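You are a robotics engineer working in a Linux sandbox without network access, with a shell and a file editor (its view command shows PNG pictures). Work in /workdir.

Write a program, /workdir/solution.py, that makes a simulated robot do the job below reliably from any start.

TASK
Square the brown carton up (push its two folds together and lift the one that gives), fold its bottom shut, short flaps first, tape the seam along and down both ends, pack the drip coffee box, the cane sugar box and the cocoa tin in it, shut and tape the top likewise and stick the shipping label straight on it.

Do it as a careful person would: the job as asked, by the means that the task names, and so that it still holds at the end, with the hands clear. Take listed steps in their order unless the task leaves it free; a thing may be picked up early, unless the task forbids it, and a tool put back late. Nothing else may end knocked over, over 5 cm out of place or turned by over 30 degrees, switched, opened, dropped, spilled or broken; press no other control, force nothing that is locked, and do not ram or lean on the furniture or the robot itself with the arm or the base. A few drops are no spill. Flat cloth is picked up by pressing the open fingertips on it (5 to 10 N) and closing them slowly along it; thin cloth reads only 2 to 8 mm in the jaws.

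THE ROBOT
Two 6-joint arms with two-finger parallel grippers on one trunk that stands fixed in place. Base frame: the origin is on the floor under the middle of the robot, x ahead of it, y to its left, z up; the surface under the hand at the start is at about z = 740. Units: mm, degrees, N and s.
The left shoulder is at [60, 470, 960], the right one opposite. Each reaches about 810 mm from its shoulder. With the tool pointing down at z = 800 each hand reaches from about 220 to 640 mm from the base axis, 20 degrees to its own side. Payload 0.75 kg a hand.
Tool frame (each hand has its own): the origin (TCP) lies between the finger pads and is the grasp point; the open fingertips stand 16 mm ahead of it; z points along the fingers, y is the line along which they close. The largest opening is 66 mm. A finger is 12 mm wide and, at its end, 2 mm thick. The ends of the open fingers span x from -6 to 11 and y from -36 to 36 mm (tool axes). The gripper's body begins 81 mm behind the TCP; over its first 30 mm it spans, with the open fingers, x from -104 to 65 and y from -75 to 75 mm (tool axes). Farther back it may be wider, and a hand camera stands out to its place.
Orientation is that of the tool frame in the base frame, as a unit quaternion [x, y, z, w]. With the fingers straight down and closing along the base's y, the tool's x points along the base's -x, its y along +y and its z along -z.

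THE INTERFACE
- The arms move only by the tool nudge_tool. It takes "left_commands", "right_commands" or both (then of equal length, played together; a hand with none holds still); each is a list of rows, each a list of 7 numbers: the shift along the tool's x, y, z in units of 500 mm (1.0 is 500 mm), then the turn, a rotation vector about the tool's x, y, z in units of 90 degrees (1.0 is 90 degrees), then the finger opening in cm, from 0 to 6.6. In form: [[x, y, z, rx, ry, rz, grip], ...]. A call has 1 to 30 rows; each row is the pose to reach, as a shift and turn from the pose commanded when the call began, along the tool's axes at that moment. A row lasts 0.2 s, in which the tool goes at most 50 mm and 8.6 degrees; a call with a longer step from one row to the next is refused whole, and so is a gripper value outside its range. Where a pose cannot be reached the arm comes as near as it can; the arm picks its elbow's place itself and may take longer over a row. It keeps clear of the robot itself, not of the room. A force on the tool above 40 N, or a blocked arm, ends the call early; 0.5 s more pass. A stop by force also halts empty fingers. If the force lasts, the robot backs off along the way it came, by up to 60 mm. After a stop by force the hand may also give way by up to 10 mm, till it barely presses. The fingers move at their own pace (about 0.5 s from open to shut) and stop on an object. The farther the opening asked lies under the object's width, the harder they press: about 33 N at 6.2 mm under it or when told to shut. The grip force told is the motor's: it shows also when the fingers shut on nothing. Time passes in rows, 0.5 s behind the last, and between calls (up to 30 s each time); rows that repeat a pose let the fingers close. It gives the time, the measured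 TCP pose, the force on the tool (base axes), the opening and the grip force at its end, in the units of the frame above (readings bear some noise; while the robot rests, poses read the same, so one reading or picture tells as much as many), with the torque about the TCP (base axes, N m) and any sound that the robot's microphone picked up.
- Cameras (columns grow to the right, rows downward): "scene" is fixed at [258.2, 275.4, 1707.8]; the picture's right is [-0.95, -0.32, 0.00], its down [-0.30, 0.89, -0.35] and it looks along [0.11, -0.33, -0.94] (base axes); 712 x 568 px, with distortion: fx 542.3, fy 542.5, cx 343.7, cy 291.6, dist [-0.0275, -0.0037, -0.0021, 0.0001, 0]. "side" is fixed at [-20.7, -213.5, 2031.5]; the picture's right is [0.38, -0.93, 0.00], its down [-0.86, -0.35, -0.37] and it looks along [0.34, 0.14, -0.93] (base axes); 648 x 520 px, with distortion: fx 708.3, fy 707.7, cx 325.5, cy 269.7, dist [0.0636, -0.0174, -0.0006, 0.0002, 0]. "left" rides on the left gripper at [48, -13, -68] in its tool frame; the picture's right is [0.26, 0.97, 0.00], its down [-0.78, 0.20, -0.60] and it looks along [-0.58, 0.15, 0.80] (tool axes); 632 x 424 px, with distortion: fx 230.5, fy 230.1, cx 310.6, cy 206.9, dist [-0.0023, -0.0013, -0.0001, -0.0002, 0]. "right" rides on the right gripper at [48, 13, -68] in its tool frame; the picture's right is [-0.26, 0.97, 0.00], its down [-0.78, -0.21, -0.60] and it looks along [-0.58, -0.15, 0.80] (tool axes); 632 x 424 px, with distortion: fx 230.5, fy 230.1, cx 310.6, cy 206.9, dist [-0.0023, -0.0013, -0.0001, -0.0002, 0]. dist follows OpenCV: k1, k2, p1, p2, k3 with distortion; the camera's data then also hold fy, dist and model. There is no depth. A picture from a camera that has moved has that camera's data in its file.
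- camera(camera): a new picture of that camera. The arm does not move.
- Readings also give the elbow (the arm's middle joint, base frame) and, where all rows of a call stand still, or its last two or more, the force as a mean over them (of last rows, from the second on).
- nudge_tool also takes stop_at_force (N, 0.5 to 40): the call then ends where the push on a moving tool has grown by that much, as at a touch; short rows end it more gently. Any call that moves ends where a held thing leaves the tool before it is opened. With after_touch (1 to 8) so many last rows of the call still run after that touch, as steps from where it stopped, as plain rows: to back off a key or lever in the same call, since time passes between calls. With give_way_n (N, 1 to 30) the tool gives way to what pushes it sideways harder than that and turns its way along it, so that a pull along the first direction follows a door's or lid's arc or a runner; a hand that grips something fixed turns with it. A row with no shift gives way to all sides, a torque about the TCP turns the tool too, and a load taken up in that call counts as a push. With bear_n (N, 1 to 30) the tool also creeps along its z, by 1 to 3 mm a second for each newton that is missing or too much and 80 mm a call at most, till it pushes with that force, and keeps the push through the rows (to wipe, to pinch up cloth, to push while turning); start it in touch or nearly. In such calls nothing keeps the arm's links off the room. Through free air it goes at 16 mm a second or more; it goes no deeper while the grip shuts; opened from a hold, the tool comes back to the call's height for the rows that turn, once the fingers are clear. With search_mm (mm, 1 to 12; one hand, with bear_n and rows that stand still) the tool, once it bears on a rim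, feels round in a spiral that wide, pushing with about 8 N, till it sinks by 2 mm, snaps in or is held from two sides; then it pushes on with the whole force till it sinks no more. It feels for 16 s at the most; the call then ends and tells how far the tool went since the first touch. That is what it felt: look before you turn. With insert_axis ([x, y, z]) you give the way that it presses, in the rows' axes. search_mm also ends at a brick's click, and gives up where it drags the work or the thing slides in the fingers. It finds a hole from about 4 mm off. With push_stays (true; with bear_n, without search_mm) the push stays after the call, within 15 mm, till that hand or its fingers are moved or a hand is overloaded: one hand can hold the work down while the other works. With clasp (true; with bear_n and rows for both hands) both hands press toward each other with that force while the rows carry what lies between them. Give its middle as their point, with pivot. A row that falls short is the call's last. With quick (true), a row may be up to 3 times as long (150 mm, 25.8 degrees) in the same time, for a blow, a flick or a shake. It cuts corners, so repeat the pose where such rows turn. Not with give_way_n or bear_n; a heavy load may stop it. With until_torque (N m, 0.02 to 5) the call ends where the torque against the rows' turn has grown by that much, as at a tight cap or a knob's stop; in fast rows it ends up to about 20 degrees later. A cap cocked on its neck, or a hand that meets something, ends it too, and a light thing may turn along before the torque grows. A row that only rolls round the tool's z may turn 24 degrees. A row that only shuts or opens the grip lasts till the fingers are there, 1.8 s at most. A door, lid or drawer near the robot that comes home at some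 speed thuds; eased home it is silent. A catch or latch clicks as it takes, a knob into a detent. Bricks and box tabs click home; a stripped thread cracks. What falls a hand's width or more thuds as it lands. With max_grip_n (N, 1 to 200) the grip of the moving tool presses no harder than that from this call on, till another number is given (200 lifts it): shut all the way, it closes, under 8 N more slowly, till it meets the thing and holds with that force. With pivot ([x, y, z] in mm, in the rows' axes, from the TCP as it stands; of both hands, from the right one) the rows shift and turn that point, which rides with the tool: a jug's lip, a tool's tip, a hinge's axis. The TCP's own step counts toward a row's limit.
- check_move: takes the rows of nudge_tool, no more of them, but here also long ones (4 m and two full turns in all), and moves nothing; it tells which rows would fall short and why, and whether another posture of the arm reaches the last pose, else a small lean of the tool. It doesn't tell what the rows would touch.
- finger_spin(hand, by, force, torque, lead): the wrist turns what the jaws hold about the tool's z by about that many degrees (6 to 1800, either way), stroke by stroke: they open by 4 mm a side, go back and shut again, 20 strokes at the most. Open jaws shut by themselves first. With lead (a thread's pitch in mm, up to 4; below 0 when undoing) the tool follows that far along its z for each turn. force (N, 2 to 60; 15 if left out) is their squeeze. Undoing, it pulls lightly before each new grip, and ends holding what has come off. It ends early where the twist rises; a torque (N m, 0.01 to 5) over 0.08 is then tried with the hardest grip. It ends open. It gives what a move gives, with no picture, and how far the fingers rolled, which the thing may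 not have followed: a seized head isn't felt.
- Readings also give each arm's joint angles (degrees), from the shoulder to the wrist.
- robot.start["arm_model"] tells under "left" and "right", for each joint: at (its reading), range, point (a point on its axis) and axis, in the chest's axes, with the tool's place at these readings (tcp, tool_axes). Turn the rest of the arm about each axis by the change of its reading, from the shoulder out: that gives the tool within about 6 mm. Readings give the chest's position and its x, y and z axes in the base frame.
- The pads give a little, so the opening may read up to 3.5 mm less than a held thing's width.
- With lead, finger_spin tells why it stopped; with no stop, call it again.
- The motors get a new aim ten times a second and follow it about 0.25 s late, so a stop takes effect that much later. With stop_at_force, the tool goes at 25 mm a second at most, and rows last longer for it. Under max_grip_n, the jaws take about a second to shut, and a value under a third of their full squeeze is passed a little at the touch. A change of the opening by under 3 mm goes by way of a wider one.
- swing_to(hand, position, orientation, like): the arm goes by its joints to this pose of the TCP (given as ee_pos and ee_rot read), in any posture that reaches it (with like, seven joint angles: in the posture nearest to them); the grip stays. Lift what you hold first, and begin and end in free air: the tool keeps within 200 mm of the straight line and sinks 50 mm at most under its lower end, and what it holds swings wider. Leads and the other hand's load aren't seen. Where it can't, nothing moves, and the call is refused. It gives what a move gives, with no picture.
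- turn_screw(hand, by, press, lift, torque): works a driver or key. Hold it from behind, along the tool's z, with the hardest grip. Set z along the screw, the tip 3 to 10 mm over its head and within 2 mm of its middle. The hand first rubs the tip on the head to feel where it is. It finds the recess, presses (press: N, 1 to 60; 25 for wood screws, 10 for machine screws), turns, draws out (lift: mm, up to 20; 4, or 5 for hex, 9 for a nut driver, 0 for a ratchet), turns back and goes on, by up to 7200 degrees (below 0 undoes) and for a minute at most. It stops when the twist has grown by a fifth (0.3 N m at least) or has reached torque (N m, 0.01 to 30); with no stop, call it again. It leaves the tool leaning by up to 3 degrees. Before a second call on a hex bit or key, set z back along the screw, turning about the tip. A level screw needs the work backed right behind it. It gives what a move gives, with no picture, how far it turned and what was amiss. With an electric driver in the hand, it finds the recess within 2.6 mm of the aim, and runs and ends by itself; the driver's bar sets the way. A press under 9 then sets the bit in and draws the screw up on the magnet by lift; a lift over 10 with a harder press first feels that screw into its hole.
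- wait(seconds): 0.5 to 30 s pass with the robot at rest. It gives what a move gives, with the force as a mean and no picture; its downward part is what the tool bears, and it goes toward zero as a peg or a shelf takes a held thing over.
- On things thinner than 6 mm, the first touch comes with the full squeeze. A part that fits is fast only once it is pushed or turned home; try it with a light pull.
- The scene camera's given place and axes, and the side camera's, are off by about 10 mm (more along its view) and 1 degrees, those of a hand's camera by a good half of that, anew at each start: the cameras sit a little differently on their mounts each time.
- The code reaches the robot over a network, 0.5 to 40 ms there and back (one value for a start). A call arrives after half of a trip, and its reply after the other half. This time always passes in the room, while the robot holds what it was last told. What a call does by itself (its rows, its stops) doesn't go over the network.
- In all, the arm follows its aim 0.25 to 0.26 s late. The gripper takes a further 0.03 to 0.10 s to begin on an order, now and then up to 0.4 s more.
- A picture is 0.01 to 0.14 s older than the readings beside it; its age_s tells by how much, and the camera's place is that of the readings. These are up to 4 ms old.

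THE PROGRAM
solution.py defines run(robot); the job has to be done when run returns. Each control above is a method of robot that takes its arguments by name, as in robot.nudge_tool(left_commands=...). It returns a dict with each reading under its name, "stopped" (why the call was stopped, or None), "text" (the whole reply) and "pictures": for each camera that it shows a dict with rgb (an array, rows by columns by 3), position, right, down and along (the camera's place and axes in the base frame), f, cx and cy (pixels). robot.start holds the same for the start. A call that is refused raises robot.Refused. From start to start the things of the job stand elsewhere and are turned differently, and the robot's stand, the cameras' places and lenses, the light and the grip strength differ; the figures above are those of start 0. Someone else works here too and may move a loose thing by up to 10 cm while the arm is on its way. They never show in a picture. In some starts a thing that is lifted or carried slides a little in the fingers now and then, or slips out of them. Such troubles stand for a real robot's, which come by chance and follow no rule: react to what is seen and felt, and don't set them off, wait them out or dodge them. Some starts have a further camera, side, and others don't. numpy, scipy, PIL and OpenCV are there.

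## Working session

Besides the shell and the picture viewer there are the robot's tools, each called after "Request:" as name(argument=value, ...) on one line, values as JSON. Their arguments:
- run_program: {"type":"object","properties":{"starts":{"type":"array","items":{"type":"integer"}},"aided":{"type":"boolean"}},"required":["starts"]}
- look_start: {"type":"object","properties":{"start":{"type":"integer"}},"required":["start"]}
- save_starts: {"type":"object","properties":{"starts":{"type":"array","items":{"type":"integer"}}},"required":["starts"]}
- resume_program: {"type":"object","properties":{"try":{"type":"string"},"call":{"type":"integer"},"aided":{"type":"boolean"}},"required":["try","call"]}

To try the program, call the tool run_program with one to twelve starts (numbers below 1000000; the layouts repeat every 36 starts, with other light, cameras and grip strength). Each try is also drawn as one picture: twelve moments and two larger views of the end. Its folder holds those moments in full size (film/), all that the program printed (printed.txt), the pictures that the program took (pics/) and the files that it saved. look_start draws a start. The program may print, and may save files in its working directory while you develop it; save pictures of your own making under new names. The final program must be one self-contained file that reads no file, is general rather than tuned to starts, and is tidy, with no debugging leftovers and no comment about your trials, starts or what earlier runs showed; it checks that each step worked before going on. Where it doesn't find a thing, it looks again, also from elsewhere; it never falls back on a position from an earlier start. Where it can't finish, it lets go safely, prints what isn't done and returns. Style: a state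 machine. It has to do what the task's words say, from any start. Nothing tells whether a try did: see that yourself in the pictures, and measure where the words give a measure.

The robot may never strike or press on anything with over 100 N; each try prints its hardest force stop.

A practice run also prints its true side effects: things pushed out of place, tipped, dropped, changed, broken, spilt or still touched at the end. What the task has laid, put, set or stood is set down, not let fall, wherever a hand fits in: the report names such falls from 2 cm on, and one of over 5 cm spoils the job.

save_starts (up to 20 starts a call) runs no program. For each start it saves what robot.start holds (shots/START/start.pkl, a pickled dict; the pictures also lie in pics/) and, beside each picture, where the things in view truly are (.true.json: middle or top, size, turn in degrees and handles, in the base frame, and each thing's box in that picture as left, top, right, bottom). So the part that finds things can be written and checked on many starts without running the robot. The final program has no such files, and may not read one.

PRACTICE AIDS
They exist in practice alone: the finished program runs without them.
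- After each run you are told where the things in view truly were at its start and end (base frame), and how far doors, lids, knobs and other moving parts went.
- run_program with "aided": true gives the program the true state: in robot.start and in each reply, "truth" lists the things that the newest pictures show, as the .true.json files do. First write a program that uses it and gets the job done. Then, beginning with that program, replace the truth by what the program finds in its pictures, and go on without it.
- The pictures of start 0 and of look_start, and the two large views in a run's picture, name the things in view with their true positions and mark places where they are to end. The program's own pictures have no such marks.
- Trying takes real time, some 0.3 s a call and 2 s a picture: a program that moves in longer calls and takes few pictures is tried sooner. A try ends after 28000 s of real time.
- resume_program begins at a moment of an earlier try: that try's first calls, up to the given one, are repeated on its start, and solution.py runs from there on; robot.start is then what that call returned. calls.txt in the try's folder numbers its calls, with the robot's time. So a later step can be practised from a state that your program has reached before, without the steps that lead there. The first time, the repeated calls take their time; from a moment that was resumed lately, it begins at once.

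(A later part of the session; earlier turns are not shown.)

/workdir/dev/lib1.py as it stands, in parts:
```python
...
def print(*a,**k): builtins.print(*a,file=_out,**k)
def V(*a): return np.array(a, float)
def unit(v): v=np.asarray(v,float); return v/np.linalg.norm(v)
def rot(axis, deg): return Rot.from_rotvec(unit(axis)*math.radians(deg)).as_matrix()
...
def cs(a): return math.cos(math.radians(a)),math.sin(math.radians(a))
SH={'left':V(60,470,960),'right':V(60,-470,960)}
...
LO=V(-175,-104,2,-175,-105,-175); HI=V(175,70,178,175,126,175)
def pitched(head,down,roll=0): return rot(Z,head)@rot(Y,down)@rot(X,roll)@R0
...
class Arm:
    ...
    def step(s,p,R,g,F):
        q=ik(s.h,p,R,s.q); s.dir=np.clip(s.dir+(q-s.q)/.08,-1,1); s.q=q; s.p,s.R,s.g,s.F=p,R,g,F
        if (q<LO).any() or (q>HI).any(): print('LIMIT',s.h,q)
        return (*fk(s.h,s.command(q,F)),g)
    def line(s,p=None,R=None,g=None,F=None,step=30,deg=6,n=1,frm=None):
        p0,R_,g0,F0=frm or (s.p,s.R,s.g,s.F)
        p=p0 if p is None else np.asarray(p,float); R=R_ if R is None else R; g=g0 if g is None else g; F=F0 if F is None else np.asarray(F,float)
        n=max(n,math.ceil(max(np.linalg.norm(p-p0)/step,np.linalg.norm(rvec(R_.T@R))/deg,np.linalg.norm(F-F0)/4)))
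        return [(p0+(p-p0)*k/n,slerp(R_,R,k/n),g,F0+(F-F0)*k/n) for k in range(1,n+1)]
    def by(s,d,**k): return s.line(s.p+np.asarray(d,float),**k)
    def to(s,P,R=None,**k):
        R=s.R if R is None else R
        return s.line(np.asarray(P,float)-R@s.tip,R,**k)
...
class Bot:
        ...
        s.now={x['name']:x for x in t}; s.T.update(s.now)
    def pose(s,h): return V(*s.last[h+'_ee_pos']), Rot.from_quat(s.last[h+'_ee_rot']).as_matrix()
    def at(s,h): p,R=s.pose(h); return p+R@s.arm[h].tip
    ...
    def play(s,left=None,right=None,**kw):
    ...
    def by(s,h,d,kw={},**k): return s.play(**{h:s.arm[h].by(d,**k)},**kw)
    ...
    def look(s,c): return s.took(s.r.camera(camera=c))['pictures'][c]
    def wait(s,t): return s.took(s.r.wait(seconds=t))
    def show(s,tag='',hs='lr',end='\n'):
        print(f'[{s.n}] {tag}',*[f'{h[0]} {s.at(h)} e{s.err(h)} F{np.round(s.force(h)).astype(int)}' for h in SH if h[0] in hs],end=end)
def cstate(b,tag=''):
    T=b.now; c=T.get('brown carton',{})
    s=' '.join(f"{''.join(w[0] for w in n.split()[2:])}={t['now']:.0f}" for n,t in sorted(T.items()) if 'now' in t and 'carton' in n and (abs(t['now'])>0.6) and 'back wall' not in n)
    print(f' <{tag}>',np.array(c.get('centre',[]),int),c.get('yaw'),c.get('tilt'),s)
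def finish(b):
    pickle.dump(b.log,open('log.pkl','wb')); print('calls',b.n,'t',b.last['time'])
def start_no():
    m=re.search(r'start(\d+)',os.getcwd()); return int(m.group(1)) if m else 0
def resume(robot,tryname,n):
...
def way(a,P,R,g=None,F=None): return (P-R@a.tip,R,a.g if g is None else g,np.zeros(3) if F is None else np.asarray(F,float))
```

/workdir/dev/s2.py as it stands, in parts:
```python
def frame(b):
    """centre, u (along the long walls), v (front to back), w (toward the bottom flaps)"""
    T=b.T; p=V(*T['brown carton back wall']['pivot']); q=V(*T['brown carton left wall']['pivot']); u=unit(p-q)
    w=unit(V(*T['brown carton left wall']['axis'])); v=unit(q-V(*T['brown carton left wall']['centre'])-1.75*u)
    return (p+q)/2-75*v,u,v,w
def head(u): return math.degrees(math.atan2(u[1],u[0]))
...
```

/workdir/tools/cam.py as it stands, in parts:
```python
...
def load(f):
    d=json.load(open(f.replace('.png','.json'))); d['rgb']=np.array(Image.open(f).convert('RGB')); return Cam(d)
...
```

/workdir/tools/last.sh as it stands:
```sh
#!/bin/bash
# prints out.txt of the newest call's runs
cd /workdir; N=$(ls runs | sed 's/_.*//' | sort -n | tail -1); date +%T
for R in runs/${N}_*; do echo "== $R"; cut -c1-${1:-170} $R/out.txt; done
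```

Request:
run_program(starts=[12,48,84,120], aided=true)

```text
start 12: the program ran to its end; ended at 43 s after 30 calls; force stops 0; side effects: none; picture: runs/013_start12/film.png
truly, at the start (base frame, mm): brown carton middle [433.0, -47.0, 742.0], turned -90.0 degrees; drip coffee box middle [317.0, 152.0, 761.0], turned -160.0 degrees; brown carton inside top [388.0, -47.0, 818.0], turned -90.0 degrees; cane sugar box middle [403.0, 263.0, 755.0], turned -139.0 degrees; cocoa tin middle [599.0, 94.0, 760.0], turned 92.0 degrees; shipping label middle [531.0, 258.0, 815.0], turned -90.0 degrees; label feeder middle [564.0, 258.0, 777.0], turned -90.0 degrees; brown carton back bottom flap middle [344.0, -197.0, 751.0], turned to 0.0 degrees (shut 90.0, open 0.0); brown carton front bottom flap middle [344.0, -47.0, 742.0], turned to 0.0 degrees (shut 90.0, open 0.0); brown carton left bottom flap middle [348.0, -17.0, 748.0], turned to 0.0 degrees (shut 90.0, open 0.0); brown carton back wall middle [433.0, -197.0, 751.0], turned to 178.0 degrees (shut 90.0, open 0.0); brown carton left wall middle [433.0, -17.0, 748.0], turned to 2.0 degrees (shut 90.0, open 0.0); brown carton left top flap middle [518.0, -17.0, 748.0], turned to 0.0 degrees (shut 90.0, open 0.0); brown carton back top flap middle [522.0, -197.0, 751.0], turned to 0.0 degrees (shut 90.0, open 0.0); brown carton front top flap middle [522.0, -47.0, 742.0], turned to 0.0 degrees (shut 90.0, open 0.0); scrap tray middle [423.0, 605.0, 754.0], turned -90.0 degrees
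truly, at the end (base frame, mm): brown carton middle [449.0, -28.0, 866.0], turned -51.0 degrees; drip coffee box middle [317.0, 152.0, 761.0], turned -160.0 degrees; brown carton inside top [389.0, -76.0, 822.0], turned -51.0 degrees; cane sugar box middle [403.0, 263.0, 755.0], turned -139.0 degrees; cocoa tin middle [599.0, 94.0, 760.0], turned 92.0 degrees; shipping label middle [531.0, 258.0, 815.0], turned -90.0 degrees; brown carton right wall middle [454.0, -156.0, 866.0], turned to 93.3 degrees (shut 90.0, open 0.0); brown carton left wall middle [320.0, 11.0, 866.0], turned to 93.3 degrees (shut 90.0, open 0.0); brown carton right top flap middle [454.0, -156.0, 951.0], turned to -0.0 degrees (shut 90.0, open 0.0); brown carton right bottom flap middle [454.0, -156.0, 782.0], turned to -0.0 degrees (shut 90.0, open 0.0); brown carton left bottom flap middle [320.0, 11.0, 782.0], turned to 0.0 degrees (shut 90.0, open 0.0); brown carton left top flap middle [320.0, 11.0, 951.0], turned to 0.0 degrees (shut 90.0, open 0.0); brown carton back wall middle [324.0, -117.0, 866.0], turned to 86.7 degrees (shut 90.0, open 0.0); brown carton front bottom flap middle [449.0, -28.0, 778.0], turned to 0.7 degrees (shut 90.0, open 0.0); brown carton front top flap middle [449.0, -28.0, 955.0], turned to 0.1 degrees (shut 90.0, open 0.0); brown carton back top flap middle [324.0, -117.0, 955.0], turned to -0.0 degrees (shut 90.0, open 0.0)
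truly, parts that move: brown carton back bottom flap turns from 90 (shut) to 0 (open) degrees: 0 at the start, 0 to 0.2 on the way, 0.2 at the end; brown carton front bottom flap turns from 90 (shut) to 0 (open) degrees: 0 at the start, 0 to 0.7 on the way, 0.7 at the end; brown carton left bottom flap turns from 90 (shut) to 0 (open) degrees: 0 at the start, 0 to 0 on the way, 0 at the end; brown carton back wall turns from 90 (shut) to 0 (open) degrees: 178 at the start, 45.2 to 178 on the way, 86.7 at the end; brown carton left wall turns from 90 (shut) to 0 (open) degrees: 2 at the start, 2 to 134.8 on the way, 93.3 at the end; brown carton left top flap turns from 90 (shut) to 0 (open) degrees: 0 at the start, 0 to 0 on the way, 0 at the end; brown carton back top flap turns from 90 (shut) to 0 (open) degrees: 0 at the start, 0 to 0 on the way, -0 at the end; brown carton front top flap turns from 90 (shut) to 0 (open) degrees: 0 at the start, 0 to 0.1 on the way, 0.1 at the end

start 48: the program ran to its end; ended at 44 s after 30 calls; force stops 0; side effects: none; picture: runs/013_start48/film.png
truly, at the start (base frame, mm): brown carton middle [433.0, -47.0, 742.0], turned -90.0 degrees; drip coffee box middle [317.0, 152.0, 761.0], turned -160.0 degrees; brown carton inside top [388.0, -47.0, 818.0], turned -90.0 degrees; cane sugar box middle [403.0, 263.0, 755.0], turned -139.0 degrees; cocoa tin middle [599.0, 94.0, 760.0], turned 92.0 degrees; shipping label middle [531.0, 258.0, 815.0], turned -90.0 degrees; brown carton back bottom flap middle [344.0, -197.0, 751.0], turned to 0.0 degrees (shut 90.0, open 0.0); brown carton front bottom flap middle [344.0, -47.0, 742.0], turned to 0.0 degrees (shut 90.0, open 0.0); brown carton left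 bottom flap middle [348.0, -17.0, 748.0], turned to 0.0 degrees (shut 90.0, open 0.0); brown carton back wall middle [433.0, -197.0, 751.0], turned to 178.0 degrees (shut 90.0, open 0.0); brown carton right bottom flap middle [348.0, -227.0, 744.0], turned to -0.0 degrees (shut 90.0, open 0.0); brown carton left wall middle [433.0, -17.0, 748.0], turned to 2.0 degrees (shut 90.0, open 0.0); brown carton right wall middle [433.0, -227.0, 744.0], turned to 2.0 degrees (shut 90.0, open 0.0); label feeder middle [564.0, 258.0, 777.0], turned -90.0 degrees; brown carton back top flap middle [522.0, -197.0, 751.0], turned to 0.0 degrees (shut 90.0, open 0.0); brown carton left top flap middle [518.0, -17.0, 748.0], turned to 0.0 degrees (shut 90.0, open 0.0)
truly, at the end (base frame, mm): brown carton middle [376.0, -66.0, 742.0], turned -82.0 degrees; drip coffee box middle [317.0, 152.0, 761.0], turned -160.0 degrees; cane sugar box middle [403.0, 263.0, 755.0], turned -139.0 degrees; cocoa tin middle [599.0, 94.0, 760.0], turned 92.0 degrees; shipping label middle [531.0, 258.0, 815.0], turned -90.0 degrees; brown carton left wall middle [363.0, 30.0, 818.0], turned to 82.3 degrees (shut 90.0, open 0.0); brown carton right wall middle [393.0, -182.0, 818.0], turned to 82.3 degrees (shut 90.0, open 0.0); brown carton right top flap middle [477.0, -170.0, 818.0], turned to -0.0 degrees (shut 90.0, open 0.0); brown carton left top flap middle [447.0, 42.0, 818.0], turned to -0.0 degrees (shut 90.0, open 0.0); brown carton left bottom flap middle [279.0, 18.0, 818.0], turned to -0.0 degrees (shut 90.0, open 0.0); brown carton right bottom flap middle [308.0, -193.0, 818.0], turned to -0.0 degrees (shut 90.0, open 0.0); brown carton back wall middle [379.0, -86.0, 894.0],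 turned to 97.7 degrees (shut 90.0, open 0.0); brown carton back top flap middle [467.0, -74.0, 894.0], turned to 0.0 degrees (shut 90.0, open 0.0); brown carton back bottom flap middle [291.0, -98.0, 894.0], turned to 0.0 degrees (shut 90.0, open 0.0); brown carton front top flap middle [464.0, -54.0, 742.0], turned to 0.1 degrees (shut 90.0, open 0.0); brown carton front bottom flap middle [288.0, -78.0, 742.0], turned to 0.7 degrees (shut 90.0, open 0.0)
truly, parts that move: brown carton back bottom flap turns from 90 (shut) to 0 (open) degrees: 0 at the start, 0 to 0 on the way, 0 at the end; brown carton front bottom flap turns from 90 (shut) to 0 (open) degrees: 0 at the start, 0 to 0.7 on the way, 0.7 at the end; brown carton left bottom flap turns from 90 (shut) to 0 (open) degrees: 0 at the start, 0 to 0 on the way, -0 at the end; brown carton back wall turns from 90 (shut) to 0 (open) degrees: 178 at the start, 45.1 to 178 on the way, 97.7 at the end; brown carton right bottom flap turns from 90 (shut) to 0 (open) degrees: -0 at the start, -0 to -0 on the way, -0 at the end; brown carton left wall turns from 90 (shut) to 0 (open) degrees: 2 at the start, 2 to 134.9 on the way, 82.3 at the end; brown carton right wall turns from 90 (shut) to 0 (open) degrees: 2 at the start, 2 to 134.9 on the way, 82.3 at the end; brown carton back top flap turns from 90 (shut) to 0 (open) degrees: 0 at the start, 0 to 0 on the way, 0 at the end

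start 84: the program ran to its end; ended at 43 s after 30 calls; force stops 0; side effects: none; picture: runs/013_start84/film.png
truly, at the start (base frame, mm): drip coffee box middle [317.0, 152.0, 761.0], turned -160.0 degrees; brown carton inside top [388.0, -47.0, 818.0], turned -90.0 degrees; cane sugar box middle [403.0, 263.0, 755.0], turned -139.0 degrees; cocoa tin middle [599.0, 94.0, 760.0], turned 92.0 degrees; shipping label middle [531.0, 258.0, 815.0], turned -90.0 degrees; brown carton back bottom flap middle [344.0, -197.0, 751.0], turned to 0.0 degrees (shut 90.0, open 0.0); brown carton front bottom flap middle [344.0, -47.0, 742.0], turned to 0.0 degrees (shut 90.0, open 0.0); brown carton left bottom flap middle [348.0, -17.0, 748.0], turned to 0.0 degrees (shut 90.0, open 0.0); brown carton back wall middle [433.0, -197.0, 751.0], turned to 178.0 degrees (shut 90.0, open 0.0); brown carton left wall middle [433.0, -17.0, 748.0], turned to 2.0 degrees (shut 90.0, open 0.0); brown carton back top flap middle [522.0, -197.0, 751.0], turned to 0.0 degrees (shut 90.0, open 0.0); brown carton front top flap middle [522.0, -47.0, 742.0], turned to 0.0 degrees (shut 90.0, open 0.0); brown carton left top flap middle [518.0, -17.0, 748.0], turned to 0.0 degrees (shut 90.0, open 0.0); label feeder middle [564.0, 258.0, 777.0], turned -90.0 degrees; red tape gun middle [457.0, -458.0, 769.0], turned 10.0 degrees
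truly, at the end (base frame, mm): brown carton middle [315.0, -83.0, 866.0], turned -79.0 degrees; drip coffee box middle [317.0, 152.0, 761.0], turned -160.0 degrees; brown carton inside top [390.0, -68.0, 911.0], turned -79.0 degrees; cane sugar box middle [403.0, 263.0, 755.0], turned -139.0 degrees; cocoa tin middle [599.0, 94.0, 760.0], turned 92.0 degrees; shipping label middle [531.0, 258.0, 815.0], turned -90.0 degrees; brown carton left wall middle [370.0, 31.0, 866.0], turned to 85.4 degrees (shut 90.0, open 0.0); brown carton right wall middle [412.0, -178.0, 866.0], turned to 85.4 degrees (shut 90.0, open 0.0); brown carton right bottom flap middle [412.0, -178.0, 951.0], turned to -0.0 degrees (shut 90.0, open 0.0); brown carton left bottom flap middle [370.0, 31.0, 951.0], turned to 0.0 degrees (shut 90.0, open 0.0); brown carton left top flap middle [370.0, 31.0, 782.0], turned to 0.0 degrees (shut 90.0, open 0.0); brown carton right top flap middle [412.0, -178.0, 782.0], turned to -0.0 degrees (shut 90.0, open 0.0); brown carton back wall middle [468.0, -64.0, 866.0], turned to 94.6 degrees (shut 90.0, open 0.0); brown carton back bottom flap middle [468.0, -64.0, 955.0], turned to 0.0 degrees (shut 90.0, open 0.0); brown carton back top flap middle [468.0, -64.0, 778.0], turned to 0.0 degrees (shut 90.0, open 0.0); brown carton front bottom flap middle [315.0, -83.0, 955.0], turned to 0.1 degrees (shut 90.0, open 0.0)
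truly, parts that move: brown carton back bottom flap turns from 90 (shut) to 0 (open) degrees: 0 at the start, 0 to 0 on the way, 0 at the end; brown carton front bottom flap turns from 90 (shut) to 0 (open) degrees: 0 at the start, 0 to 0.1 on the way, 0.1 at the end; brown carton left bottom flap turns from 90 (shut) to 0 (open) degrees: 0 at the start, 0 to 0 on the way, 0 at the end; brown carton back wall turns from 90 (shut) to 0 (open) degrees: 178 at the start, 45 to 178 on the way, 94.6 at the end; brown carton left wall turns from 90 (shut) to 0 (open) degrees: 2 at the start, 2 to 135 on the way, 85.4 at the end; brown carton back top flap turns from 90 (shut) to 0 (open) degrees: 0 at the start, 0 to 0 on the way, 0 at the end; brown carton front top flap turns from 90 (shut) to 0 (open) degrees: 0 at the start, 0 to 0.1 on the way, 0.1 at the end; brown carton left top flap turns from 90 (shut) to 0 (open) degrees: 0 at the start, 0 to 0 on the way, 0 at the end

start 120: the program ran to its end; ended at 44 s after 30 calls; force stops 0; side effects: none; picture: runs/013_start120/film.png
truly, at the start (base frame, mm): brown carton middle [433.0, -47.0, 742.0], turned -90.0 degrees; drip coffee box middle [317.0, 152.0, 761.0], turned -160.0 degrees; brown carton inside top [388.0, -47.0, 818.0], turned -90.0 degrees; cane sugar box middle [403.0, 263.0, 755.0], turned -139.0 degrees; cocoa tin middle [599.0, 94.0, 760.0], turned 92.0 degrees; shipping label middle [531.0, 258.0, 815.0], turned -90.0 degrees; brown carton front bottom flap middle [344.0, -47.0, 742.0], turned to 0.0 degrees (shut 90.0, open 0.0); brown carton left bottom flap middle [348.0, -17.0, 748.0], turned to 0.0 degrees (shut 90.0, open 0.0); brown carton back bottom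 flap middle [344.0, -197.0, 751.0], turned to 0.0 degrees (shut 90.0, open 0.0); brown carton left wall middle [433.0, -17.0, 748.0], turned to 2.0 degrees (shut 90.0, open 0.0); brown carton back wall middle [433.0, -197.0, 751.0], turned to 178.0 degrees (shut 90.0, open 0.0); brown carton left top flap middle [518.0, -17.0, 748.0], turned to 0.0 degrees (shut 90.0, open 0.0); brown carton front top flap middle [522.0, -47.0, 742.0], turned to 0.0 degrees (shut 90.0, open 0.0); brown carton back top flap middle [522.0, -197.0, 751.0], turned to 0.0 degrees (shut 90.0, open 0.0); label feeder middle [564.0, 258.0, 777.0], turned -90.0 degrees
truly, at the end (base frame, mm): brown carton middle [308.0, -80.0, 866.0], turned -77.0 degrees; drip coffee box middle [317.0, 152.0, 761.0], turned -160.0 degrees; brown carton inside top [383.0, -63.0, 911.0], turned -77.0 degrees; cane sugar box middle [403.0, 263.0, 755.0], turned -139.0 degrees; cocoa tin middle [599.0, 94.0, 760.0], turned 92.0 degrees; shipping label middle [531.0, 258.0, 815.0], turned -90.0 degrees; brown carton left wall middle [361.0, 33.0, 866.0], turned to 83.7 degrees (shut 90.0, open 0.0); brown carton right wall middle [408.0, -175.0, 866.0], turned to 83.7 degrees (shut 90.0, open 0.0); brown carton left top flap middle [361.0, 33.0, 782.0], turned to 0.0 degrees (shut 90.0, open 0.0); brown carton left bottom flap middle [361.0, 33.0, 951.0], turned to 0.0 degrees (shut 90.0, open 0.0); brown carton right bottom flap middle [408.0, -175.0, 951.0], turned to -0.0 degrees (shut 90.0, open 0.0); brown carton right top flap middle [408.0, -175.0, 782.0], turned to -0.0 degrees (shut 90.0, open 0.0); brown carton back wall middle [461.0, -62.0, 866.0], turned to 96.3 degrees (shut 90.0, open 0.0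); brown carton back bottom flap middle [461.0, -62.0, 955.0], turned to 0.0 degrees (shut 90.0, open 0.0); brown carton back top flap middle [460.0, -62.0, 778.0], turned to 1.0 degrees (shut 90.0, open 0.0); brown carton front top flap middle [308.0, -80.0, 778.0], turned to -0.0 degrees (shut 90.0, open 0.0)
truly, parts that move: brown carton front bottom flap turns from 90 (shut) to 0 (open) degrees: 0 at the start, 0 to 0.1 on the way, 0.1 at the end; brown carton left bottom flap turns from 90 (shut) to 0 (open) degrees: 0 at the start, 0 to 0 on the way, 0 at the end; brown carton back bottom flap turns from 90 (shut) to 0 (open) degrees: 0 at the start, 0 to 0 on the way, 0 at the end; brown carton left wall turns from 90 (shut) to 0 (open) degrees: 2 at the start, 2 to 134.9 on the way, 83.7 at the end; brown carton back wall turns from 90 (shut) to 0 (open) degrees: 178 at the start, 45.1 to 178 on the way, 96.3 at the end; brown carton left top flap turns from 90 (shut) to 0 (open) degrees: 0 at the start, 0 to 0 on the way, 0 at the end; brown carton front top flap turns from 90 (shut) to 0 (open) degrees: 0 at the start, 0 to 0 on the way, -0 at the end; brown carton back top flap turns from 90 (shut) to 0 (open) degrees: 0 at the start, 0 to 1 on the way, 1 at the end
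```

```bash
cd /workdir && for s in 12 48 84 120; do echo == $s; tail -n 16 runs/013_start$s/out.txt | cut -c1-190; done
```

```text
== 12
 <free> [433 -53 742] -89.0 0 lw=74 rw=74
 <> [433 -53 742] -89.0 0 lw=74 rw=74
[433.5 -72.7 815.8] [ 0. -1.  0.] [-0.  -0.3  1. ] [-1. -0.  0.]
[23] clasp l [433.7  37.5 816.6] e[2.8 2.2 0.8] F[-4 20  4] r [ 440.9 -183.2  816.2] e[ 4.8 -2.5  0.4] F[  0 -18   1] <> [436 -53 742] -88.0 0 lw=75 rw=75
[24] carry l [404.   12.  913.6] e[-27.  -23.3   2.8] F[-1  2  0] r [ 418.2 -156.8  912.6] e[-17.9  23.9   1.8] F[ 1 -2  1] <> [459 -90 866] -66.0 53 lw=133 rw=133
      [402.7 -72.2 914.3]
[25] carry l [384.4  16.5 917.2] e[-23.  -19.7   2.2] F[ 4  0 -4] r [ 406.6 -154.8  917. ] e[-19.6  24.1   2. ] F[-1 -2 -2] <> [461 -67 944] -50.0 120 fbf=1 lw=128 rw=128
      [395.6 -69.8 905. ]
[26] carry l [364.6  21.5 914.5] e[-16.7 -14.8   3. ] F[ 3  0 -4] r [ 395.3 -150.6  910.7] e[-23.5  25.8  -0.8] F[-2 -2  2] <> [448 -56 925] -46.0 112 fbf=1 lw=126 rw=126
      [377.6 -65.9 896.3]
[27] carry l [364.9  20.5 872.2] e[-16.4 -15.8   6.7] F[-2  4  2] r [ 395.2 -150.3  866.9] e[-23.5  26.1   1.4] F[-4 -2  3] <> [451 -54 867] -43.0 90 fbf=1 lw=126 rw=126
      [376.1 -68.5 867. ]
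 <free> [449 -28 866] -51.0 90 fbf=1 lw=93 rw=93
 <> [449 -28 866] -51.0 90 fbf=1 lw=93 rw=93
(array([387. , -72.4, 866. ]), array([ 0.6, -0.8,  0. ]), array([-0.8, -0.6,  0. ]), array([ 0.,  0., -1.]))
calls 30 t 43.0
== 48
 <free> [431 -54 742] -89.0 0 lw=75 rw=75
 <> [431 -54 742] -89.0 0 lw=74 rw=74
[431.  -73.2 815.8] [ 0. -1.  0.] [ 0.  -0.3  1. ] [-1. -0.  0.]
[23] clasp l [434.   37.4 816.7] e[5.1 2.6 0.9] F[-2 20  3] r [ 436.9 -184.9  815.9] e[ 3.8 -3.7  0.1] F[ -3 -20   2] <> [435 -52 742] -89.0 0 lw=74 rw=74
[24] carry l [401.6  10.9 914.1] e[-27.4 -23.9   3.3] F[1 0 2] r [ 414.6 -157.2  911.8] e[-18.5  24.    1. ] F[-1 -2  1] <> [445 -88 852] -69.0 44 lw=132 rw=132
      [402.9 -73.3 914.2]
[25] carry l [383.   15.7 918.3] e[-23.1 -20.3   3.3] F[ 4 -1 -4] r [ 405.5 -156.   915.1] e[-19.4  23.2   0.1] F[-3 -3  2] <> [422 -77 849] -72.0 43 lw=129 rw=129
      [387.7 -71.8 917.2]
[26] carry l [363.7  20.6 914.5] e[-17.5 -15.7   3. ] F[ 3  0 -4] r [ 396.3 -151.3  911. ] e[-22.4  25.1  -0.5] F[-3 -2  1] <> [398 -67 842] -75.0 42 lw=128 rw=128
      [372.4 -67.4 913.8]
[27] carry l [363.6  19.8 872.1] e[-17.7 -16.5   6.6] F[-3  5  3] r [ 396.5 -151.   867.9] e[-22.3  25.4   2.4] F[-3 -3  4] <> [374 -76 797] -86.0 32 lw=128 rw=128
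      [373.6 -67.9 872.9]
 <free> [376 -66 742] -82.0 0 lw=82 rw=82
 <> [376 -66 742] -82.0 0 lw=82 rw=82
(array([377.7, -75.7, 817.7]), array([ 0.1, -1. ,  0. ]), array([ 0. , -0.1,  1. ]), array([-1. , -0.1,  0. ]))
calls 30 t 43.9
== 84
 <free> [431 -54 742] -88.0 0 lw=75 rw=75
 <> [431 -54 742] -88.0 0 lw=75 rw=75
[431.6 -73.6 816.1] [ 0. -1. -0.] [ 0.  -0.3  1. ] [-1. -0.  0.]
[23] clasp l [433.3  37.1 816.6] e[5.4 2.8 0.5] F[-2 22  3] r [ 438.3 -184.9  815.7] e[ 3.2 -3.3 -0.3] F[ -3 -20   2] <> [435 -55 742] -89.0 0 lw=76 rw=76
[24] carry l [430.   34.4 913.2] e[2.  0.1 2.2] F[ 4 11 -4] r [ 433.7 -179.4  912.1] e[-1.4  2.2  1.1] F[  4 -12  -4] <> [432 -76 837] -89.0 1 lw=90 rw=90
      [432.  -75.7 913. ]
[25] carry l [403.4  33.6 913.7] e[-2.9 -2.1 -1.3] F[ 3 12 -4] r [ 427.8 -179.   914.4] e[ 2.6  0.4 -0.6] F[  3 -14  -3] <> [360 -79 864] -84.0 44 lw=86 rw=86
      [414.1 -76.2 918.5]
[26] carry l [379.8  33.6 919.7] e[-1.5 -2.7  8.2] F[ 1 12  0] r [ 417.6 -177.1  906.3] e[-1.1 -0.8 -5.2] F[  0 -14  -2] <> [322 -86 920] -79.0 89 lw=88 rw=88
      [397.4 -75.3 922. ]
[27] carry l [379.8  34.1 874.1] e[-1.5 -2.2  8.6] F[-6 19  5] r [ 416.3 -177.2  860.6] e[-2.4 -0.8 -4.9] F[  0 -17  -1] <> [322 -86 875] -79.0 89 lw=88 rw=88
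      [397.9 -74.1 876.1]
 <free> [315 -83 866] -79.0 90 lw=85 rw=85
 <> [315 -83 866] -79.0 90 lw=85 rw=85
(array([391.1, -73.7, 866. ]), array([ 0.2, -1. ,  0. ]), array([1. , 0.1, 0. ]), array([0., 0., 1.]))
calls 30 t 43.1
== 120
 <free> [431 -55 742] -87.0 0 lw=75 rw=75
 <> [431 -55 742] -87.0 0 lw=74 rw=74
[432.1 -74.2 815.8] [ 0. -1.  0.] [ 0.  -0.3  1. ] [-1. -0.  0.]
[23] clasp l [427.6  33.3 817.9] e[ 0.6 -0.4  2.1] F[-4 25  2] r [ 443.4 -184.4  816.6] e[ 6.1 -2.4  0.8] F[  0 -25   2] <> [436 -58 742] -87.0 0 lw=76 rw=76
[24] carry l [410.6  24.3 906.9] e[-16.3  -9.4  -3.9] F[-1 20 -5] r [ 443.  -184.8  917.2] e[ 5.8 -2.7  6.4] F[  8 -22  -3] <> [430 -85 834] -82.0 3 lw=88 rw=88
      [428.3 -83.7 911. ]
[25] carry l [398.9  29.5 911. ] e[-7.7 -6.  -4. ] F[ 0 18 -6] r [ 427.6 -181.1  918.2] e[ 2.1 -1.4  3.2] F[  7 -20  -3] <> [358 -82 862] -83.0 45 lw=84 rw=84
      [411.5 -79.2 916.5]
[26] carry l [374.7  31.3 908.2] e[-6.5 -5.1 -3.3] F[ 0 17 -6] r [ 419.4 -175.8  911.9] e[0.6 0.5 0.4] F[  1 -22   2] <> [319 -89 916] -77.0 90 lw=86 rw=86
      [395.1 -76.6 917.2]
[27] carry l [373.4  31.6 868.5] e[-7.9 -4.8  3. ] F[-8 26  4] r [ 419.3 -175.3  867.9] e[0.6 1.  2.4] F[  3 -25   3] <> [319 -89 875] -77.0 90 lw=87 rw=87
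      [395.1 -75.1 874.7]
 <free> [308 -80 866] -77.0 90 btf=1 lw=84 rw=84
 <> [308 -80 866] -77.0 90 btf=1 lw=84 rw=84
(array([384.5, -71.2, 866. ]), array([ 0.2, -1. ,  0. ]), array([1. , 0.1, 0. ]), array([0., 0., 1.]))
calls 30 t 43.8
```

```bash
cd /workdir && tail -n 5 runs/013_start84/calls.txt | cut -c1-150; head -n 2 runs/013_start84/calls.txt | cut -c1-150
python3 - <<'E'
import pickle
L=pickle.load(open('/workdir/runs/013_start84/log.pkl','rb'))
r=L[-1][2]; print(r.keys())
t=r['truth']
for x in t:
    if 'carton' in x['name']: print({k:v for k,v in x.items() if k not in('box','moves','shut_open')})
E
```

```text
26 39.8 s nudge_tool
27 41.0 s nudge_tool
28 43.1 s nudge_tool
29 43.2 s camera
30 43.2 s camera
1 2.3 s swing_to
2 5.2 s swing_to
dict_keys(['stopped', 'text', 'taken', 'truth'])
{'name': 'brown carton', 'centre': [315.0, -83.0, 866.0], 'size': [210.0, 101.0, 4.0], 'yaw': -79.0, 'tilt': 90, 'foot_top_z': [816.0, 917.0]}
{'name': 'brown carton inside', 'top': [390.0, -68.0, 911.0], 'size': [198.0, 138.0], 'yaw': -79.0}
{'name': 'brown carton left wall', 'centre': [370.0, 31.0, 866.0], 'axis': [0.0, 0.0, 1.0], 'pivot': [445.0, 39.0, 866.0], 'now': 85.4}
{'name': 'brown carton right wall', 'centre': [412.0, -178.0, 866.0], 'axis': [0.0, 0.0, 1.0], 'pivot': [338.0, -185.0, 866.0], 'now': 85.4}
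{'name': 'brown carton right bottom flap', 'centre': [412.0, -178.0, 951.0], 'handles': [[388.0, -181.0, 981.0]], 'axis': [-0.99, -0.12, 0.0], 'pivot': [412.0, -178.0, 913.0], 'now': -0.0}
{'name': 'brown carton left bottom flap', 'centre': [370.0, 31.0, 951.0], 'handles': [[394.0, 34.0, 981.0]], 'axis': [0.99, 0.12, 0.0], 'pivot': [370.0, 31.0, 913.0], 'now': 0.0}
{'name': 'brown carton left top flap', 'centre': [370.0, 31.0, 782.0], 'handles': [[370.0, 31.0, 752.0]], 'axis': [-0.99, -0.12, 0.0], 'pivot': [370.0, 31.0, 820.0], 'now': 0.0}
{'name': 'brown carton right top flap', 'centre': [412.0, -178.0, 782.0], 'handles': [[412.0, -178.0, 752.0]], 'axis': [0.99, 0.12, 0.0], 'pivot': [412.0, -178.0, 820.0], 'now': -0.0}
{'name': 'brown carton back wall', 'centre': [468.0, -64.0, 866.0], 'axis': [0.0, 0.0, 1.0], 'pivot': [486.0, -167.0, 866.0], 'now': 94.6}
{'name': 'brown carton back bottom flap', 'centre': [468.0, -64.0, 955.0], 'handles': [[474.0, -97.0, 985.0]], 'axis': [0.2, -0.98, 0.0], 'pivot': [468.0, -64.0, 917.0], 'now': 0.0}
{'name': 'brown carton back top flap', 'centre': [468.0, -64.0, 778.0], 'handles': [[468.0, -64.0, 748.0]], 'axis': [-0.2, 0.98, 0.0], 'pivot': [468.0, -64.0, 816.0], 'now': 0.0}
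{'name': 'brown carton front bottom flap', 'centre': [315.0, -83.0, 955.0], 'handles': [[308.0, -49.0, 985.0]], 'axis': [-0.2, 0.98, 0.0], 'pivot': [315.0, -83.0, 917.0], 'now': 0.1}
```

View /workdir/runs/013_start84/film/11_43s.png

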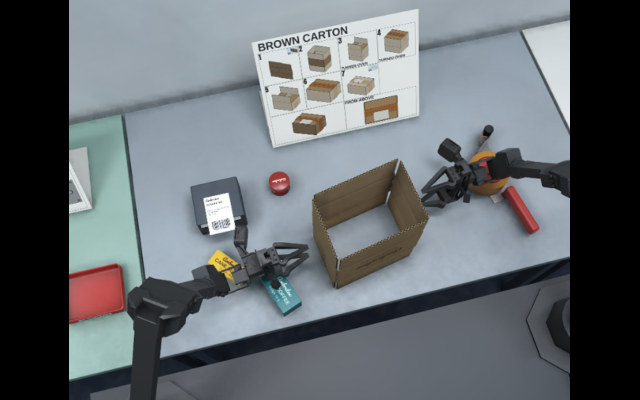

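```bash
cd /workdir && cat >> dev/s2.py <<'E'
I=np.interp
def shortflaps(b,c,u,zh,top=140,r=50,dwell=4,g=66):
    L,R=b.L,b.R; L.tip=R.tip=V(0,0,16); hd=head(u)
    def pose(th,off=0,f=3):
        co,si=cs(th); p=I(th,[0,90,140],[30,45,66]); out=[]
        for a,sg,h,ro in((L,-1,hd,-180),(R,1,hd+180,180)):
            n=sg*u*co+Z*si; P=c*V(1,1,0)+sg*u*(106.7-r*si)+Z*(zh+r*co)+n*(4+off)
            out.append(way(a,P,pitched(h,p,ro),g,-f*n))
        return out
    s=pose(0,40,0)
    b.play(L.by(-u*20)+L.line(*s[0],frm=(L.p-u*20,L.R,L.g,L.F)),R.by(u*20)+R.line(*s[1],frm=(R.p+u*20,R.R,R.g,R.F)))
    s=pose(0,3,0); b.play(L.line(*s[0],step=12),R.line(*s[1],step=12)); b.show('at',end=''); cstate(b)
    ths=list(np.arange(5,top+1,7.5))
    for i in range(0,len(ths),4):
        b.play(*map(list,zip(*[pose(t,0,min(3,t/15)) for t in ths[i:i+4]]))); b.show('%.0f'%ths[i:i+4][-1],end=''); cstate(b)
    b.look('side'); b.look('left'); b.wait(dwell); cstate(b)
    b.play(*map(list,zip(*[pose(t,0,0) for t in np.arange(top-10,89,-10)]))); cstate(b)
    b.play(L.by(60*Z-30*u),R.by(60*Z+30*u)); cstate(b,'free'); b.wait(3); cstate(b)
E
cat > dev/e10.py <<'E'
def run(robot):
    b=resume(robot,'013_start84',28)
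    try:
        c,u,v,w=frame(b); u=unit(u*V(1,1,0)); u=rot(Z,-2)@u
        shortflaps(b,c,u,913); b.look('side'); print(b.L.q,b.R.q)
    finally: finish(b)
E
cat dev/lib1.py dev/s1.py dev/s2.py dev/e10.py > solution.py
```

```text
(no output)
```

Request:
resume_program(try="013_start84", call=28, aided=true)

```text
start 84: the program ran to its end; ended at 66 s after 14 calls; force stops 0; side effects: none; picture: runs/014_start84/film.png
truly, at the start (base frame, mm): drip coffee box middle [317.0, 152.0, 761.0], turned -160.0 degrees; brown carton inside top [388.0, -47.0, 818.0], turned -90.0 degrees; cane sugar box middle [403.0, 263.0, 755.0], turned -139.0 degrees; cocoa tin middle [599.0, 94.0, 760.0], turned 92.0 degrees; shipping label middle [531.0, 258.0, 815.0], turned -90.0 degrees; brown carton back bottom flap middle [344.0, -197.0, 751.0], turned to 0.0 degrees (shut 90.0, open 0.0); brown carton front bottom flap middle [344.0, -47.0, 742.0], turned to 0.0 degrees (shut 90.0, open 0.0); brown carton left bottom flap middle [348.0, -17.0, 748.0], turned to 0.0 degrees (shut 90.0, open 0.0); brown carton back wall middle [433.0, -197.0, 751.0], turned to 178.0 degrees (shut 90.0, open 0.0); brown carton left wall middle [433.0, -17.0, 748.0], turned to 2.0 degrees (shut 90.0, open 0.0); brown carton back top flap middle [522.0, -197.0, 751.0], turned to 0.0 degrees (shut 90.0, open 0.0); brown carton front top flap middle [522.0, -47.0, 742.0], turned to 0.0 degrees (shut 90.0, open 0.0); brown carton left top flap middle [518.0, -17.0, 748.0], turned to 0.0 degrees (shut 90.0, open 0.0); label feeder middle [564.0, 258.0, 777.0], turned -90.0 degrees; red tape gun middle [457.0, -458.0, 769.0], turned 10.0 degrees
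truly, at the end (base frame, mm): brown carton middle [316.0, -78.0, 866.0], turned -80.0 degrees; drip coffee box middle [317.0, 152.0, 761.0], turned -160.0 degrees; brown carton inside top [392.0, -65.0, 911.0], turned -80.0 degrees; cane sugar box middle [403.0, 263.0, 755.0], turned -139.0 degrees; cocoa tin middle [599.0, 94.0, 760.0], turned 92.0 degrees; shipping label middle [531.0, 258.0, 815.0], turned -90.0 degrees; brown carton left bottom flap middle [379.0, -1.0, 912.0], turned to 91.7 degrees (shut 90.0, open 0.0); brown carton right bottom flap middle [406.0, -137.0, 921.0], turned to 77.9 degrees (shut 90.0, open 0.0); brown carton left wall middle [375.0, 37.0, 866.0], turned to 87.4 degrees (shut 90.0, open 0.0); brown carton front bottom flap middle [315.0, -78.0, 955.0], turned to -1.4 degrees (shut 90.0, open 0.0); brown carton right wall middle [411.0, -174.0, 866.0], turned to 87.4 degrees (shut 90.0, open 0.0); brown carton back bottom flap middle [470.0, -59.0, 955.0], turned to -1.4 degrees (shut 90.0, open 0.0); brown carton back wall middle [469.0, -59.0, 866.0], turned to 92.6 degrees (shut 90.0, open 0.0); brown carton left top flap middle [375.0, 37.0, 782.0], turned to 0.0 degrees (shut 90.0, open 0.0); brown carton right top flap middle [410.0, -174.0, 782.0], turned to -0.0 degrees (shut 90.0, open 0.0); brown carton front top flap middle [317.0, -78.0, 778.0], turned to 0.8 degrees (shut 90.0, open 0.0)
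truly, parts that move: brown carton back bottom flap turns from 90 (shut) to 0 (open) degrees: 0 at the start, -1.7 to 0 on the way, -1.4 at the end; brown carton front bottom flap turns from 90 (shut) to 0 (open) degrees: 0 at the start, -1.5 to 0.2 on the way, -1.4 at the end; brown carton left bottom flap turns from 90 (shut) to 0 (open) degrees: 0 at the start, 0 to 136.6 on the way, 91.7 at the end; brown carton back wall turns from 90 (shut) to 0 (open) degrees: 178 at the start, 45 to 178 on the way, 92.6 at the end; brown carton left wall turns from 90 (shut) to 0 (open) degrees: 2 at the start, 2 to 135 on the way, 87.4 at the end; brown carton back top flap turns from 90 (shut) to 0 (open) degrees: 0 at the start, -0.5 to 0.5 on the way, 0.1 at the end; brown carton front top flap turns from 90 (shut) to 0 (open) degrees: 0 at the start, 0 to 1.3 on the way, 0.8 at the end; brown carton left top flap turns from 90 (shut) to 0 (open) degrees: 0 at the start, 0 to 0 on the way, 0 at the end
```

```bash
cd /workdir && tools/last.sh
```

```text
17:07:10
== runs/014_start84
[30] at l [373.8  41.4 963.9] e[ 0.2 -0.   0.9] F[-4  4  0] r [ 412.1 -181.7  964.3] e[0.9 1.1 1.3] F[-3 -1  0] <> [] None None lw=84
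[31] 28 l [379.7  15.4 961.6] e[1.7 0.1 2.4] F[-4  8  1] r [ 412.8 -161.3  961. ] e[ 6.  -4.7  1.8] F[ 0 -4  0] <> [] None None lbf=22 lw=86
[32] 58 l [382.6  -6.4 948.1] e[ 1.2 -1.4  4.9] F[-4  6  5] r [ 409.6 -138.5  946.5] e[ 6.2 -2.1  3.2] F[-2 -4  4] <> [] None None bbf=-1 fbf=-1 lbf=51 lw=86
[33] 88 l [383.3 -17.9 927. ] e[ 0.3 -3.3  7.8] F[-3  4  6] r [ 405.3 -126.3  921.7] e[3.5 0.6 2.5] F[-1 -2  4] <> [] None None bbf=-2 fbf=-2 ftf=1 lbf=82 lw=87
[34] 118 l [382.5 -12.3 895.6] e[ 0.1 -1.3  2.2] F[-2  2  3] r [ 403.6 -129.4  894.7] e[1.2 1.  1.2] F[-4 -2  4] <> [] None None bbf=-2 fbf=-2 ftf=1 lbf=125 lw=87
[35] 140 l [380.6  -6.8 887.3] e[ 0.  -6.6 10. ] F[-2  0  6] r [ 405.1 -138.7  880.8] e[0.9 2.5 3.6] F[-4  0  4] <> [] None None bbf=-2 fbf=-2 ftf=1 lbf=136 lw=87
 <> [318 -86 866] -79.0 90 bbf=-2 fbf=-2 ftf=1 lbf=137 lw=86 rbf=133 rw=86
 <> [316 -78 866] -80.0 90 bbf=-1 fbf=-1 ftf=1 lbf=92 lw=87 rbf=82 rw=87
 <free> [316 -78 866] -80.0 90 bbf=-1 fbf=-1 ftf=1 lbf=92 lw=87 rbf=78 rw=87
 <> [316 -78 866] -80.0 90 bbf=-1 fbf=-1 ftf=1 lbf=92 lw=87 rbf=78 rw=87
[ 46.1  16.   93.9  40.6  37.8 120.2] [23.7 13.2 98.1 49.  65.3 84. ]
calls 42 t 66.2
```

```bash
cd /workdir && cat >> dev/s2.py <<'E'
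def longflaps(b,c,u,zh,r=55,press=10):
    L,R=b.L,b.R; L.tip=R.tip=V(0,0,16); hd=head(u); v=np.cross(Z,u); c=c*V(1,1,0)+zh*Z
    def pose(th,off=0,f=3):
        co,si=cs(th); out=[]
        for a,sg,h,ro in((L,1,hd,-180),(R,-1,hd+180,180)):
            n=sg*v*co+Z*si; P=c+sg*v*(76.7-r*si)+Z*r*co+n*(4+off)+sg*u*I(th,[20,80],[10,-18])
            out.append(way(a,P,pitched(h-I(th,[0,60],[8,0]),42,ro),0,-f*n))
        return out
    s=pose(0,30,0); up=[(x[0]+Z*45,*x[1:]) for x in s]
    b.play(L.line(*up[0]),R.line(*up[1])); b.play(L.line(*s[0]),R.line(*s[1])); b.show('at',end=''); cstate(b)
    s=pose(0,8,0); b.play(L.line(*s[0],step=12),R.line(*s[1],step=12)); b.show('at',end=''); cstate(b)
    ths=list(np.arange(7.5,91,7.5))
    for i in range(0,len(ths),3):
        b.play(*map(list,zip(*[pose(t,I(t,[0,30],[8,0]),min(4,t/10)) for t in ths[i:i+3]]))); b.show('%.0f'%ths[i:i+3][-1],end=''); cstate(b)
    b.play(right=R.line(F=-8*Z)); b.look('side'); b.wait(3); cstate(b)
    b.play(L.to(c+v*55+Z*75-u*20,F=(0,0,0))); cstate(b,'left off')
    b.play(L.to(c+v*28+Z*75-u*55,g=66)); b.play(L.to(c+v*28+Z*40-u*55,step=12)); b.play(L.to(c+Z*5-u*55,step=8)); b.play(L.line(F=-press*Z)); b.show('hold',end=''); cstate(b)
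    b.play(right=R.by(50*Z+40*u,F=(0,0,0))); b.show('hold',end=''); cstate(b)
E
cat > dev/e10.py <<'E'
def run(robot):
    b=resume(robot,'014_start84',40)
    try:
        c,u,v,w=frame(b); u=unit(u*V(1,1,0)); u=rot(Z,-1)@u
        longflaps(b,c,u,917); b.look('side'); b.look('scene'); b.wait(.5); print(b.L.q,b.R.q)
    finally: finish(b)
E
cat dev/lib1.py dev/s1.py dev/s2.py dev/e10.py > solution.py; tail -n 4 runs/014_start84/calls.txt
```

```text
39 61.5 s nudge_tool
40 62.6 s nudge_tool
41 66.2 s wait
42 66.2 s camera
```

Request:
resume_program(try="014_start84", call=40, aided=true)

```text
start 84: the program crashed; ended at 63 s after 0 calls; force stops 0; side effects: none; picture: runs/015_start84/film.png
truly, at the start (base frame, mm): drip coffee box middle [317.0, 152.0, 761.0], turned -160.0 degrees; brown carton inside top [388.0, -47.0, 818.0], turned -90.0 degrees; cane sugar box middle [403.0, 263.0, 755.0], turned -139.0 degrees; cocoa tin middle [599.0, 94.0, 760.0], turned 92.0 degrees; shipping label middle [531.0, 258.0, 815.0], turned -90.0 degrees; brown carton back bottom flap middle [344.0, -197.0, 751.0], turned to 0.0 degrees (shut 90.0, open 0.0); brown carton front bottom flap middle [344.0, -47.0, 742.0], turned to 0.0 degrees (shut 90.0, open 0.0); brown carton left bottom flap middle [348.0, -17.0, 748.0], turned to 0.0 degrees (shut 90.0, open 0.0); brown carton back wall middle [433.0, -197.0, 751.0], turned to 178.0 degrees (shut 90.0, open 0.0); brown carton left wall middle [433.0, -17.0, 748.0], turned to 2.0 degrees (shut 90.0, open 0.0); brown carton back top flap middle [522.0, -197.0, 751.0], turned to 0.0 degrees (shut 90.0, open 0.0); brown carton front top flap middle [522.0, -47.0, 742.0], turned to 0.0 degrees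 (shut 90.0, open 0.0); brown carton left top flap middle [518.0, -17.0, 748.0], turned to 0.0 degrees (shut 90.0, open 0.0); label feeder middle [564.0, 258.0, 777.0], turned -90.0 degrees; red tape gun middle [457.0, -458.0, 769.0], turned 10.0 degrees
truly, at the end (base frame, mm): brown carton middle [316.0, -78.0, 866.0], turned -80.0 degrees; drip coffee box middle [317.0, 152.0, 761.0], turned -160.0 degrees; brown carton inside top [392.0, -65.0, 911.0], turned -80.0 degrees; cane sugar box middle [403.0, 263.0, 755.0], turned -139.0 degrees; cocoa tin middle [599.0, 94.0, 760.0], turned 92.0 degrees; shipping label middle [531.0, 258.0, 815.0], turned -90.0 degrees; brown carton left bottom flap middle [380.0, -1.0, 913.0], turned to 90.1 degrees (shut 90.0, open 0.0); brown carton right bottom flap middle [406.0, -137.0, 922.0], turned to 76.4 degrees (shut 90.0, open 0.0); brown carton left wall middle [375.0, 37.0, 866.0], turned to 87.4 degrees (shut 90.0, open 0.0); brown carton front bottom flap middle [315.0, -78.0, 955.0], turned to -1.4 degrees (shut 90.0, open 0.0); brown carton right wall middle [410.0, -174.0, 866.0], turned to 87.4 degrees (shut 90.0, open 0.0); brown carton back bottom flap middle [470.0, -59.0, 955.0], turned to -1.4 degrees (shut 90.0, open 0.0); brown carton back wall middle [469.0, -59.0, 866.0], turned to 92.6 degrees (shut 90.0, open 0.0); brown carton left top flap middle [375.0, 37.0, 782.0], turned to 0.0 degrees (shut 90.0, open 0.0); brown carton right top flap middle [410.0, -174.0, 782.0], turned to -0.0 degrees (shut 90.0, open 0.0); brown carton front top flap middle [317.0, -78.0, 778.0], turned to 0.6 degrees (shut 90.0, open 0.0)
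truly, parts that move: brown carton back bottom flap turns from 90 (shut) to 0 (open) degrees: 0 at the start, -1.9 to 0 on the way, -1.4 at the end; brown carton front bottom flap turns from 90 (shut) to 0 (open) degrees: 0 at the start, -1.5 to 0.2 on the way, -1.4 at the end; brown carton left bottom flap turns from 90 (shut) to 0 (open) degrees: 0 at the start, 0 to 136.6 on the way, 90.1 at the end; brown carton back wall turns from 90 (shut) to 0 (open) degrees: 178 at the start, 92.6 to 178 on the way, 92.6 at the end; brown carton left wall turns from 90 (shut) to 0 (open) degrees: 2 at the start, 2 to 87.4 on the way, 87.4 at the end; brown carton back top flap turns from 90 (shut) to 0 (open) degrees: 0 at the start, -0.4 to 0 on the way, -0.1 at the end; brown carton front top flap turns from 90 (shut) to 0 (open) degrees: 0 at the start, 0 to 1.1 on the way, 0.6 at the end; brown carton left top flap turns from 90 (shut) to 0 (open) degrees: 0 at the start, 0 to 0 on the way, 0 at the end
Traceback (most recent call last):
  File "solution.py", line 265, in run
    longflaps(b,c,u,917); b.look('side'); b.look('scene'); b.wait(.5); print(b.L.q,b.R.q)
    ~~~~~~~~~^^^^^^^^^^^
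  File "solution.py", line 252, in longflaps
    b.play(L.line(*up[0]),R.line(*up[1])); b.play(L.line(*s[0]),R.line(*s[1])); b.show('at',end=''); cstate(b)
    ~~~~~~^^^^^^^^^^^^^^^^^^^^^^^^^^^^^^^
  File "solution.py", line 95, in play
    nxt={h:s.arm[h].step(*v[min(k,len(v)-1)]) for h,v in paths.items()}
           ~~~~~~~~~~~~~^^^^^^^^^^^^^^^^^^^^^
  File "solution.py", line 59, in step
    q=ik(s.h,p,R,s.q); s.dir=np.clip(s.dir+(q-s.q)/.08,-1,1); s.q=q; s.p,s.R,s.g,s.F=p,R,g,F
  File "solution.py", line 40, in ik
    if not c: raise RuntimeError(f'unreachable {h} {p}')
              ^^^^^^^^^^^^^^^^^^^^^^^^^^^^^^^^^^^^^^^^^^
RuntimeError: unreachable left [ 503.4  -50.2 1027.7]
```

```bash
cd /workdir && tools/last.sh
```

```text
17:11:29
== runs/015_start84
calls 40 t 62.7
```

```bash
cd /workdir && python3 - <<'E'
s=open('dev/lib1.py').read()
s=s.replace("    def pose(s,h): return V(","    def pose(s,h): return (s.arm[h].p,s.arm[h].R) if hasattr(s.r,'dry') else V(")
s=s.replace("def finish(b):\n","def finish(b):\n    if hasattr(b.r,'dry'): return\n")
s=s.replace("        if (q<LO).any() or (q>HI).any(): print('LIMIT',s.h,q)","        s.worst=max(getattr(s,'worst',0),np.linalg.norm(p-LT*R[:,2]-SH[s.h]))\n        if (q<LO).any() or (q>HI).any(): print('LIMIT',s.h,q)")
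open('dev/lib1.py','w').write(s)
s=open('dev/s2.py').read()
s=s.replace("v=np.cross(Z,u); c=c*V","v=-np.cross(Z,u); c=c*V").replace("pitched(h-I(th,[0,60],[8,0]),42,ro)","pitched(h+I(th,[0,60],[5,0]),38,ro)").replace("x[0]+Z*45","x[0]+Z*35").replace("s=pose(0,30,0); up","s=pose(0,25,0); up")
open('dev/s2.py','w').write(s)
E
cat > tools/dry.py <<'E'
"""dry run of solution.py: tools/dry.py TRY CALL  (kinematics only, truth frozen)"""
import sys,pickle,builtins
src=open('/workdir/solution.py').read(); G={}
exec(src,G)
class Fake:
    dry=True
    def __init__(s,start): s.start=start
    def __getattr__(s,n): return lambda **k:dict(stopped=None,text='',pictures={k.get('camera'):None})
start={}
if len(sys.argv)>2:
    for k,a,r in pickle.load(open(f'/workdir/runs/{sys.argv[1]}/log.pkl','rb')):
        start.update(r)
        if k==int(sys.argv[2]): break
else:
    start=pickle.load(open(f'/workdir/shots/{sys.argv[1]}/start.pkl','rb'))
    start['truth']=pickle.load(open(f'/workdir/runs/013_start84/log.pkl','rb'))[0][2]['truth']
def show(s,tag='',hs='lr',end=''):
    builtins.print(f'[{s.n}] {tag:8s}',*[f"{h[0]} {a.q.round().astype(int)} {getattr(a,'worst',0):.0f}" for h,a in s.arm.items()])
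    for a in s.arm.values(): a.worst=0
G['Bot'].show=show; G['cstate']=lambda *a:None
G['run'](Fake(start))
E
cat dev/lib1.py dev/s1.py dev/s2.py dev/e10.py > solution.py; python3 tools/dry.py 014_start84 40 2>&1 | tail -n 20
```

```text
[42] at       l [ 65  21  91  30  19 144] 477 r [29 42 55 52 73 94] 572
[43] at       l [ 63  22  90  33  20 140] 469 r [30 38 63 53 71 91] 554
[44] 22       l [ 59  24  87  41  24 130] 479 r [31 31 75 55 65 88] 536
[45] 45       l [ 55  25  88  49  26 118] 478 r [31 27 85 57 61 84] 504
[46] 68       l [ 53  26  89  56  27 109] 475 r [30 24 92 60 58 80] 476
[47] 90       l [ 52  27  91  62  26 101] 467 r [30 25 95 62 56 75] 456
[55] hold     l [47 24 97 67 29 93] 467 r [30 25 95 62 56 75] 450
[56] hold     l [47 24 97 67 29 93] 0 r [25 19 95 58 63 80] 451
[46.6 24.1 96.9 66.6 29.3 93.2] [24.8 18.6 95.2 57.9 63.2 79.6]
```

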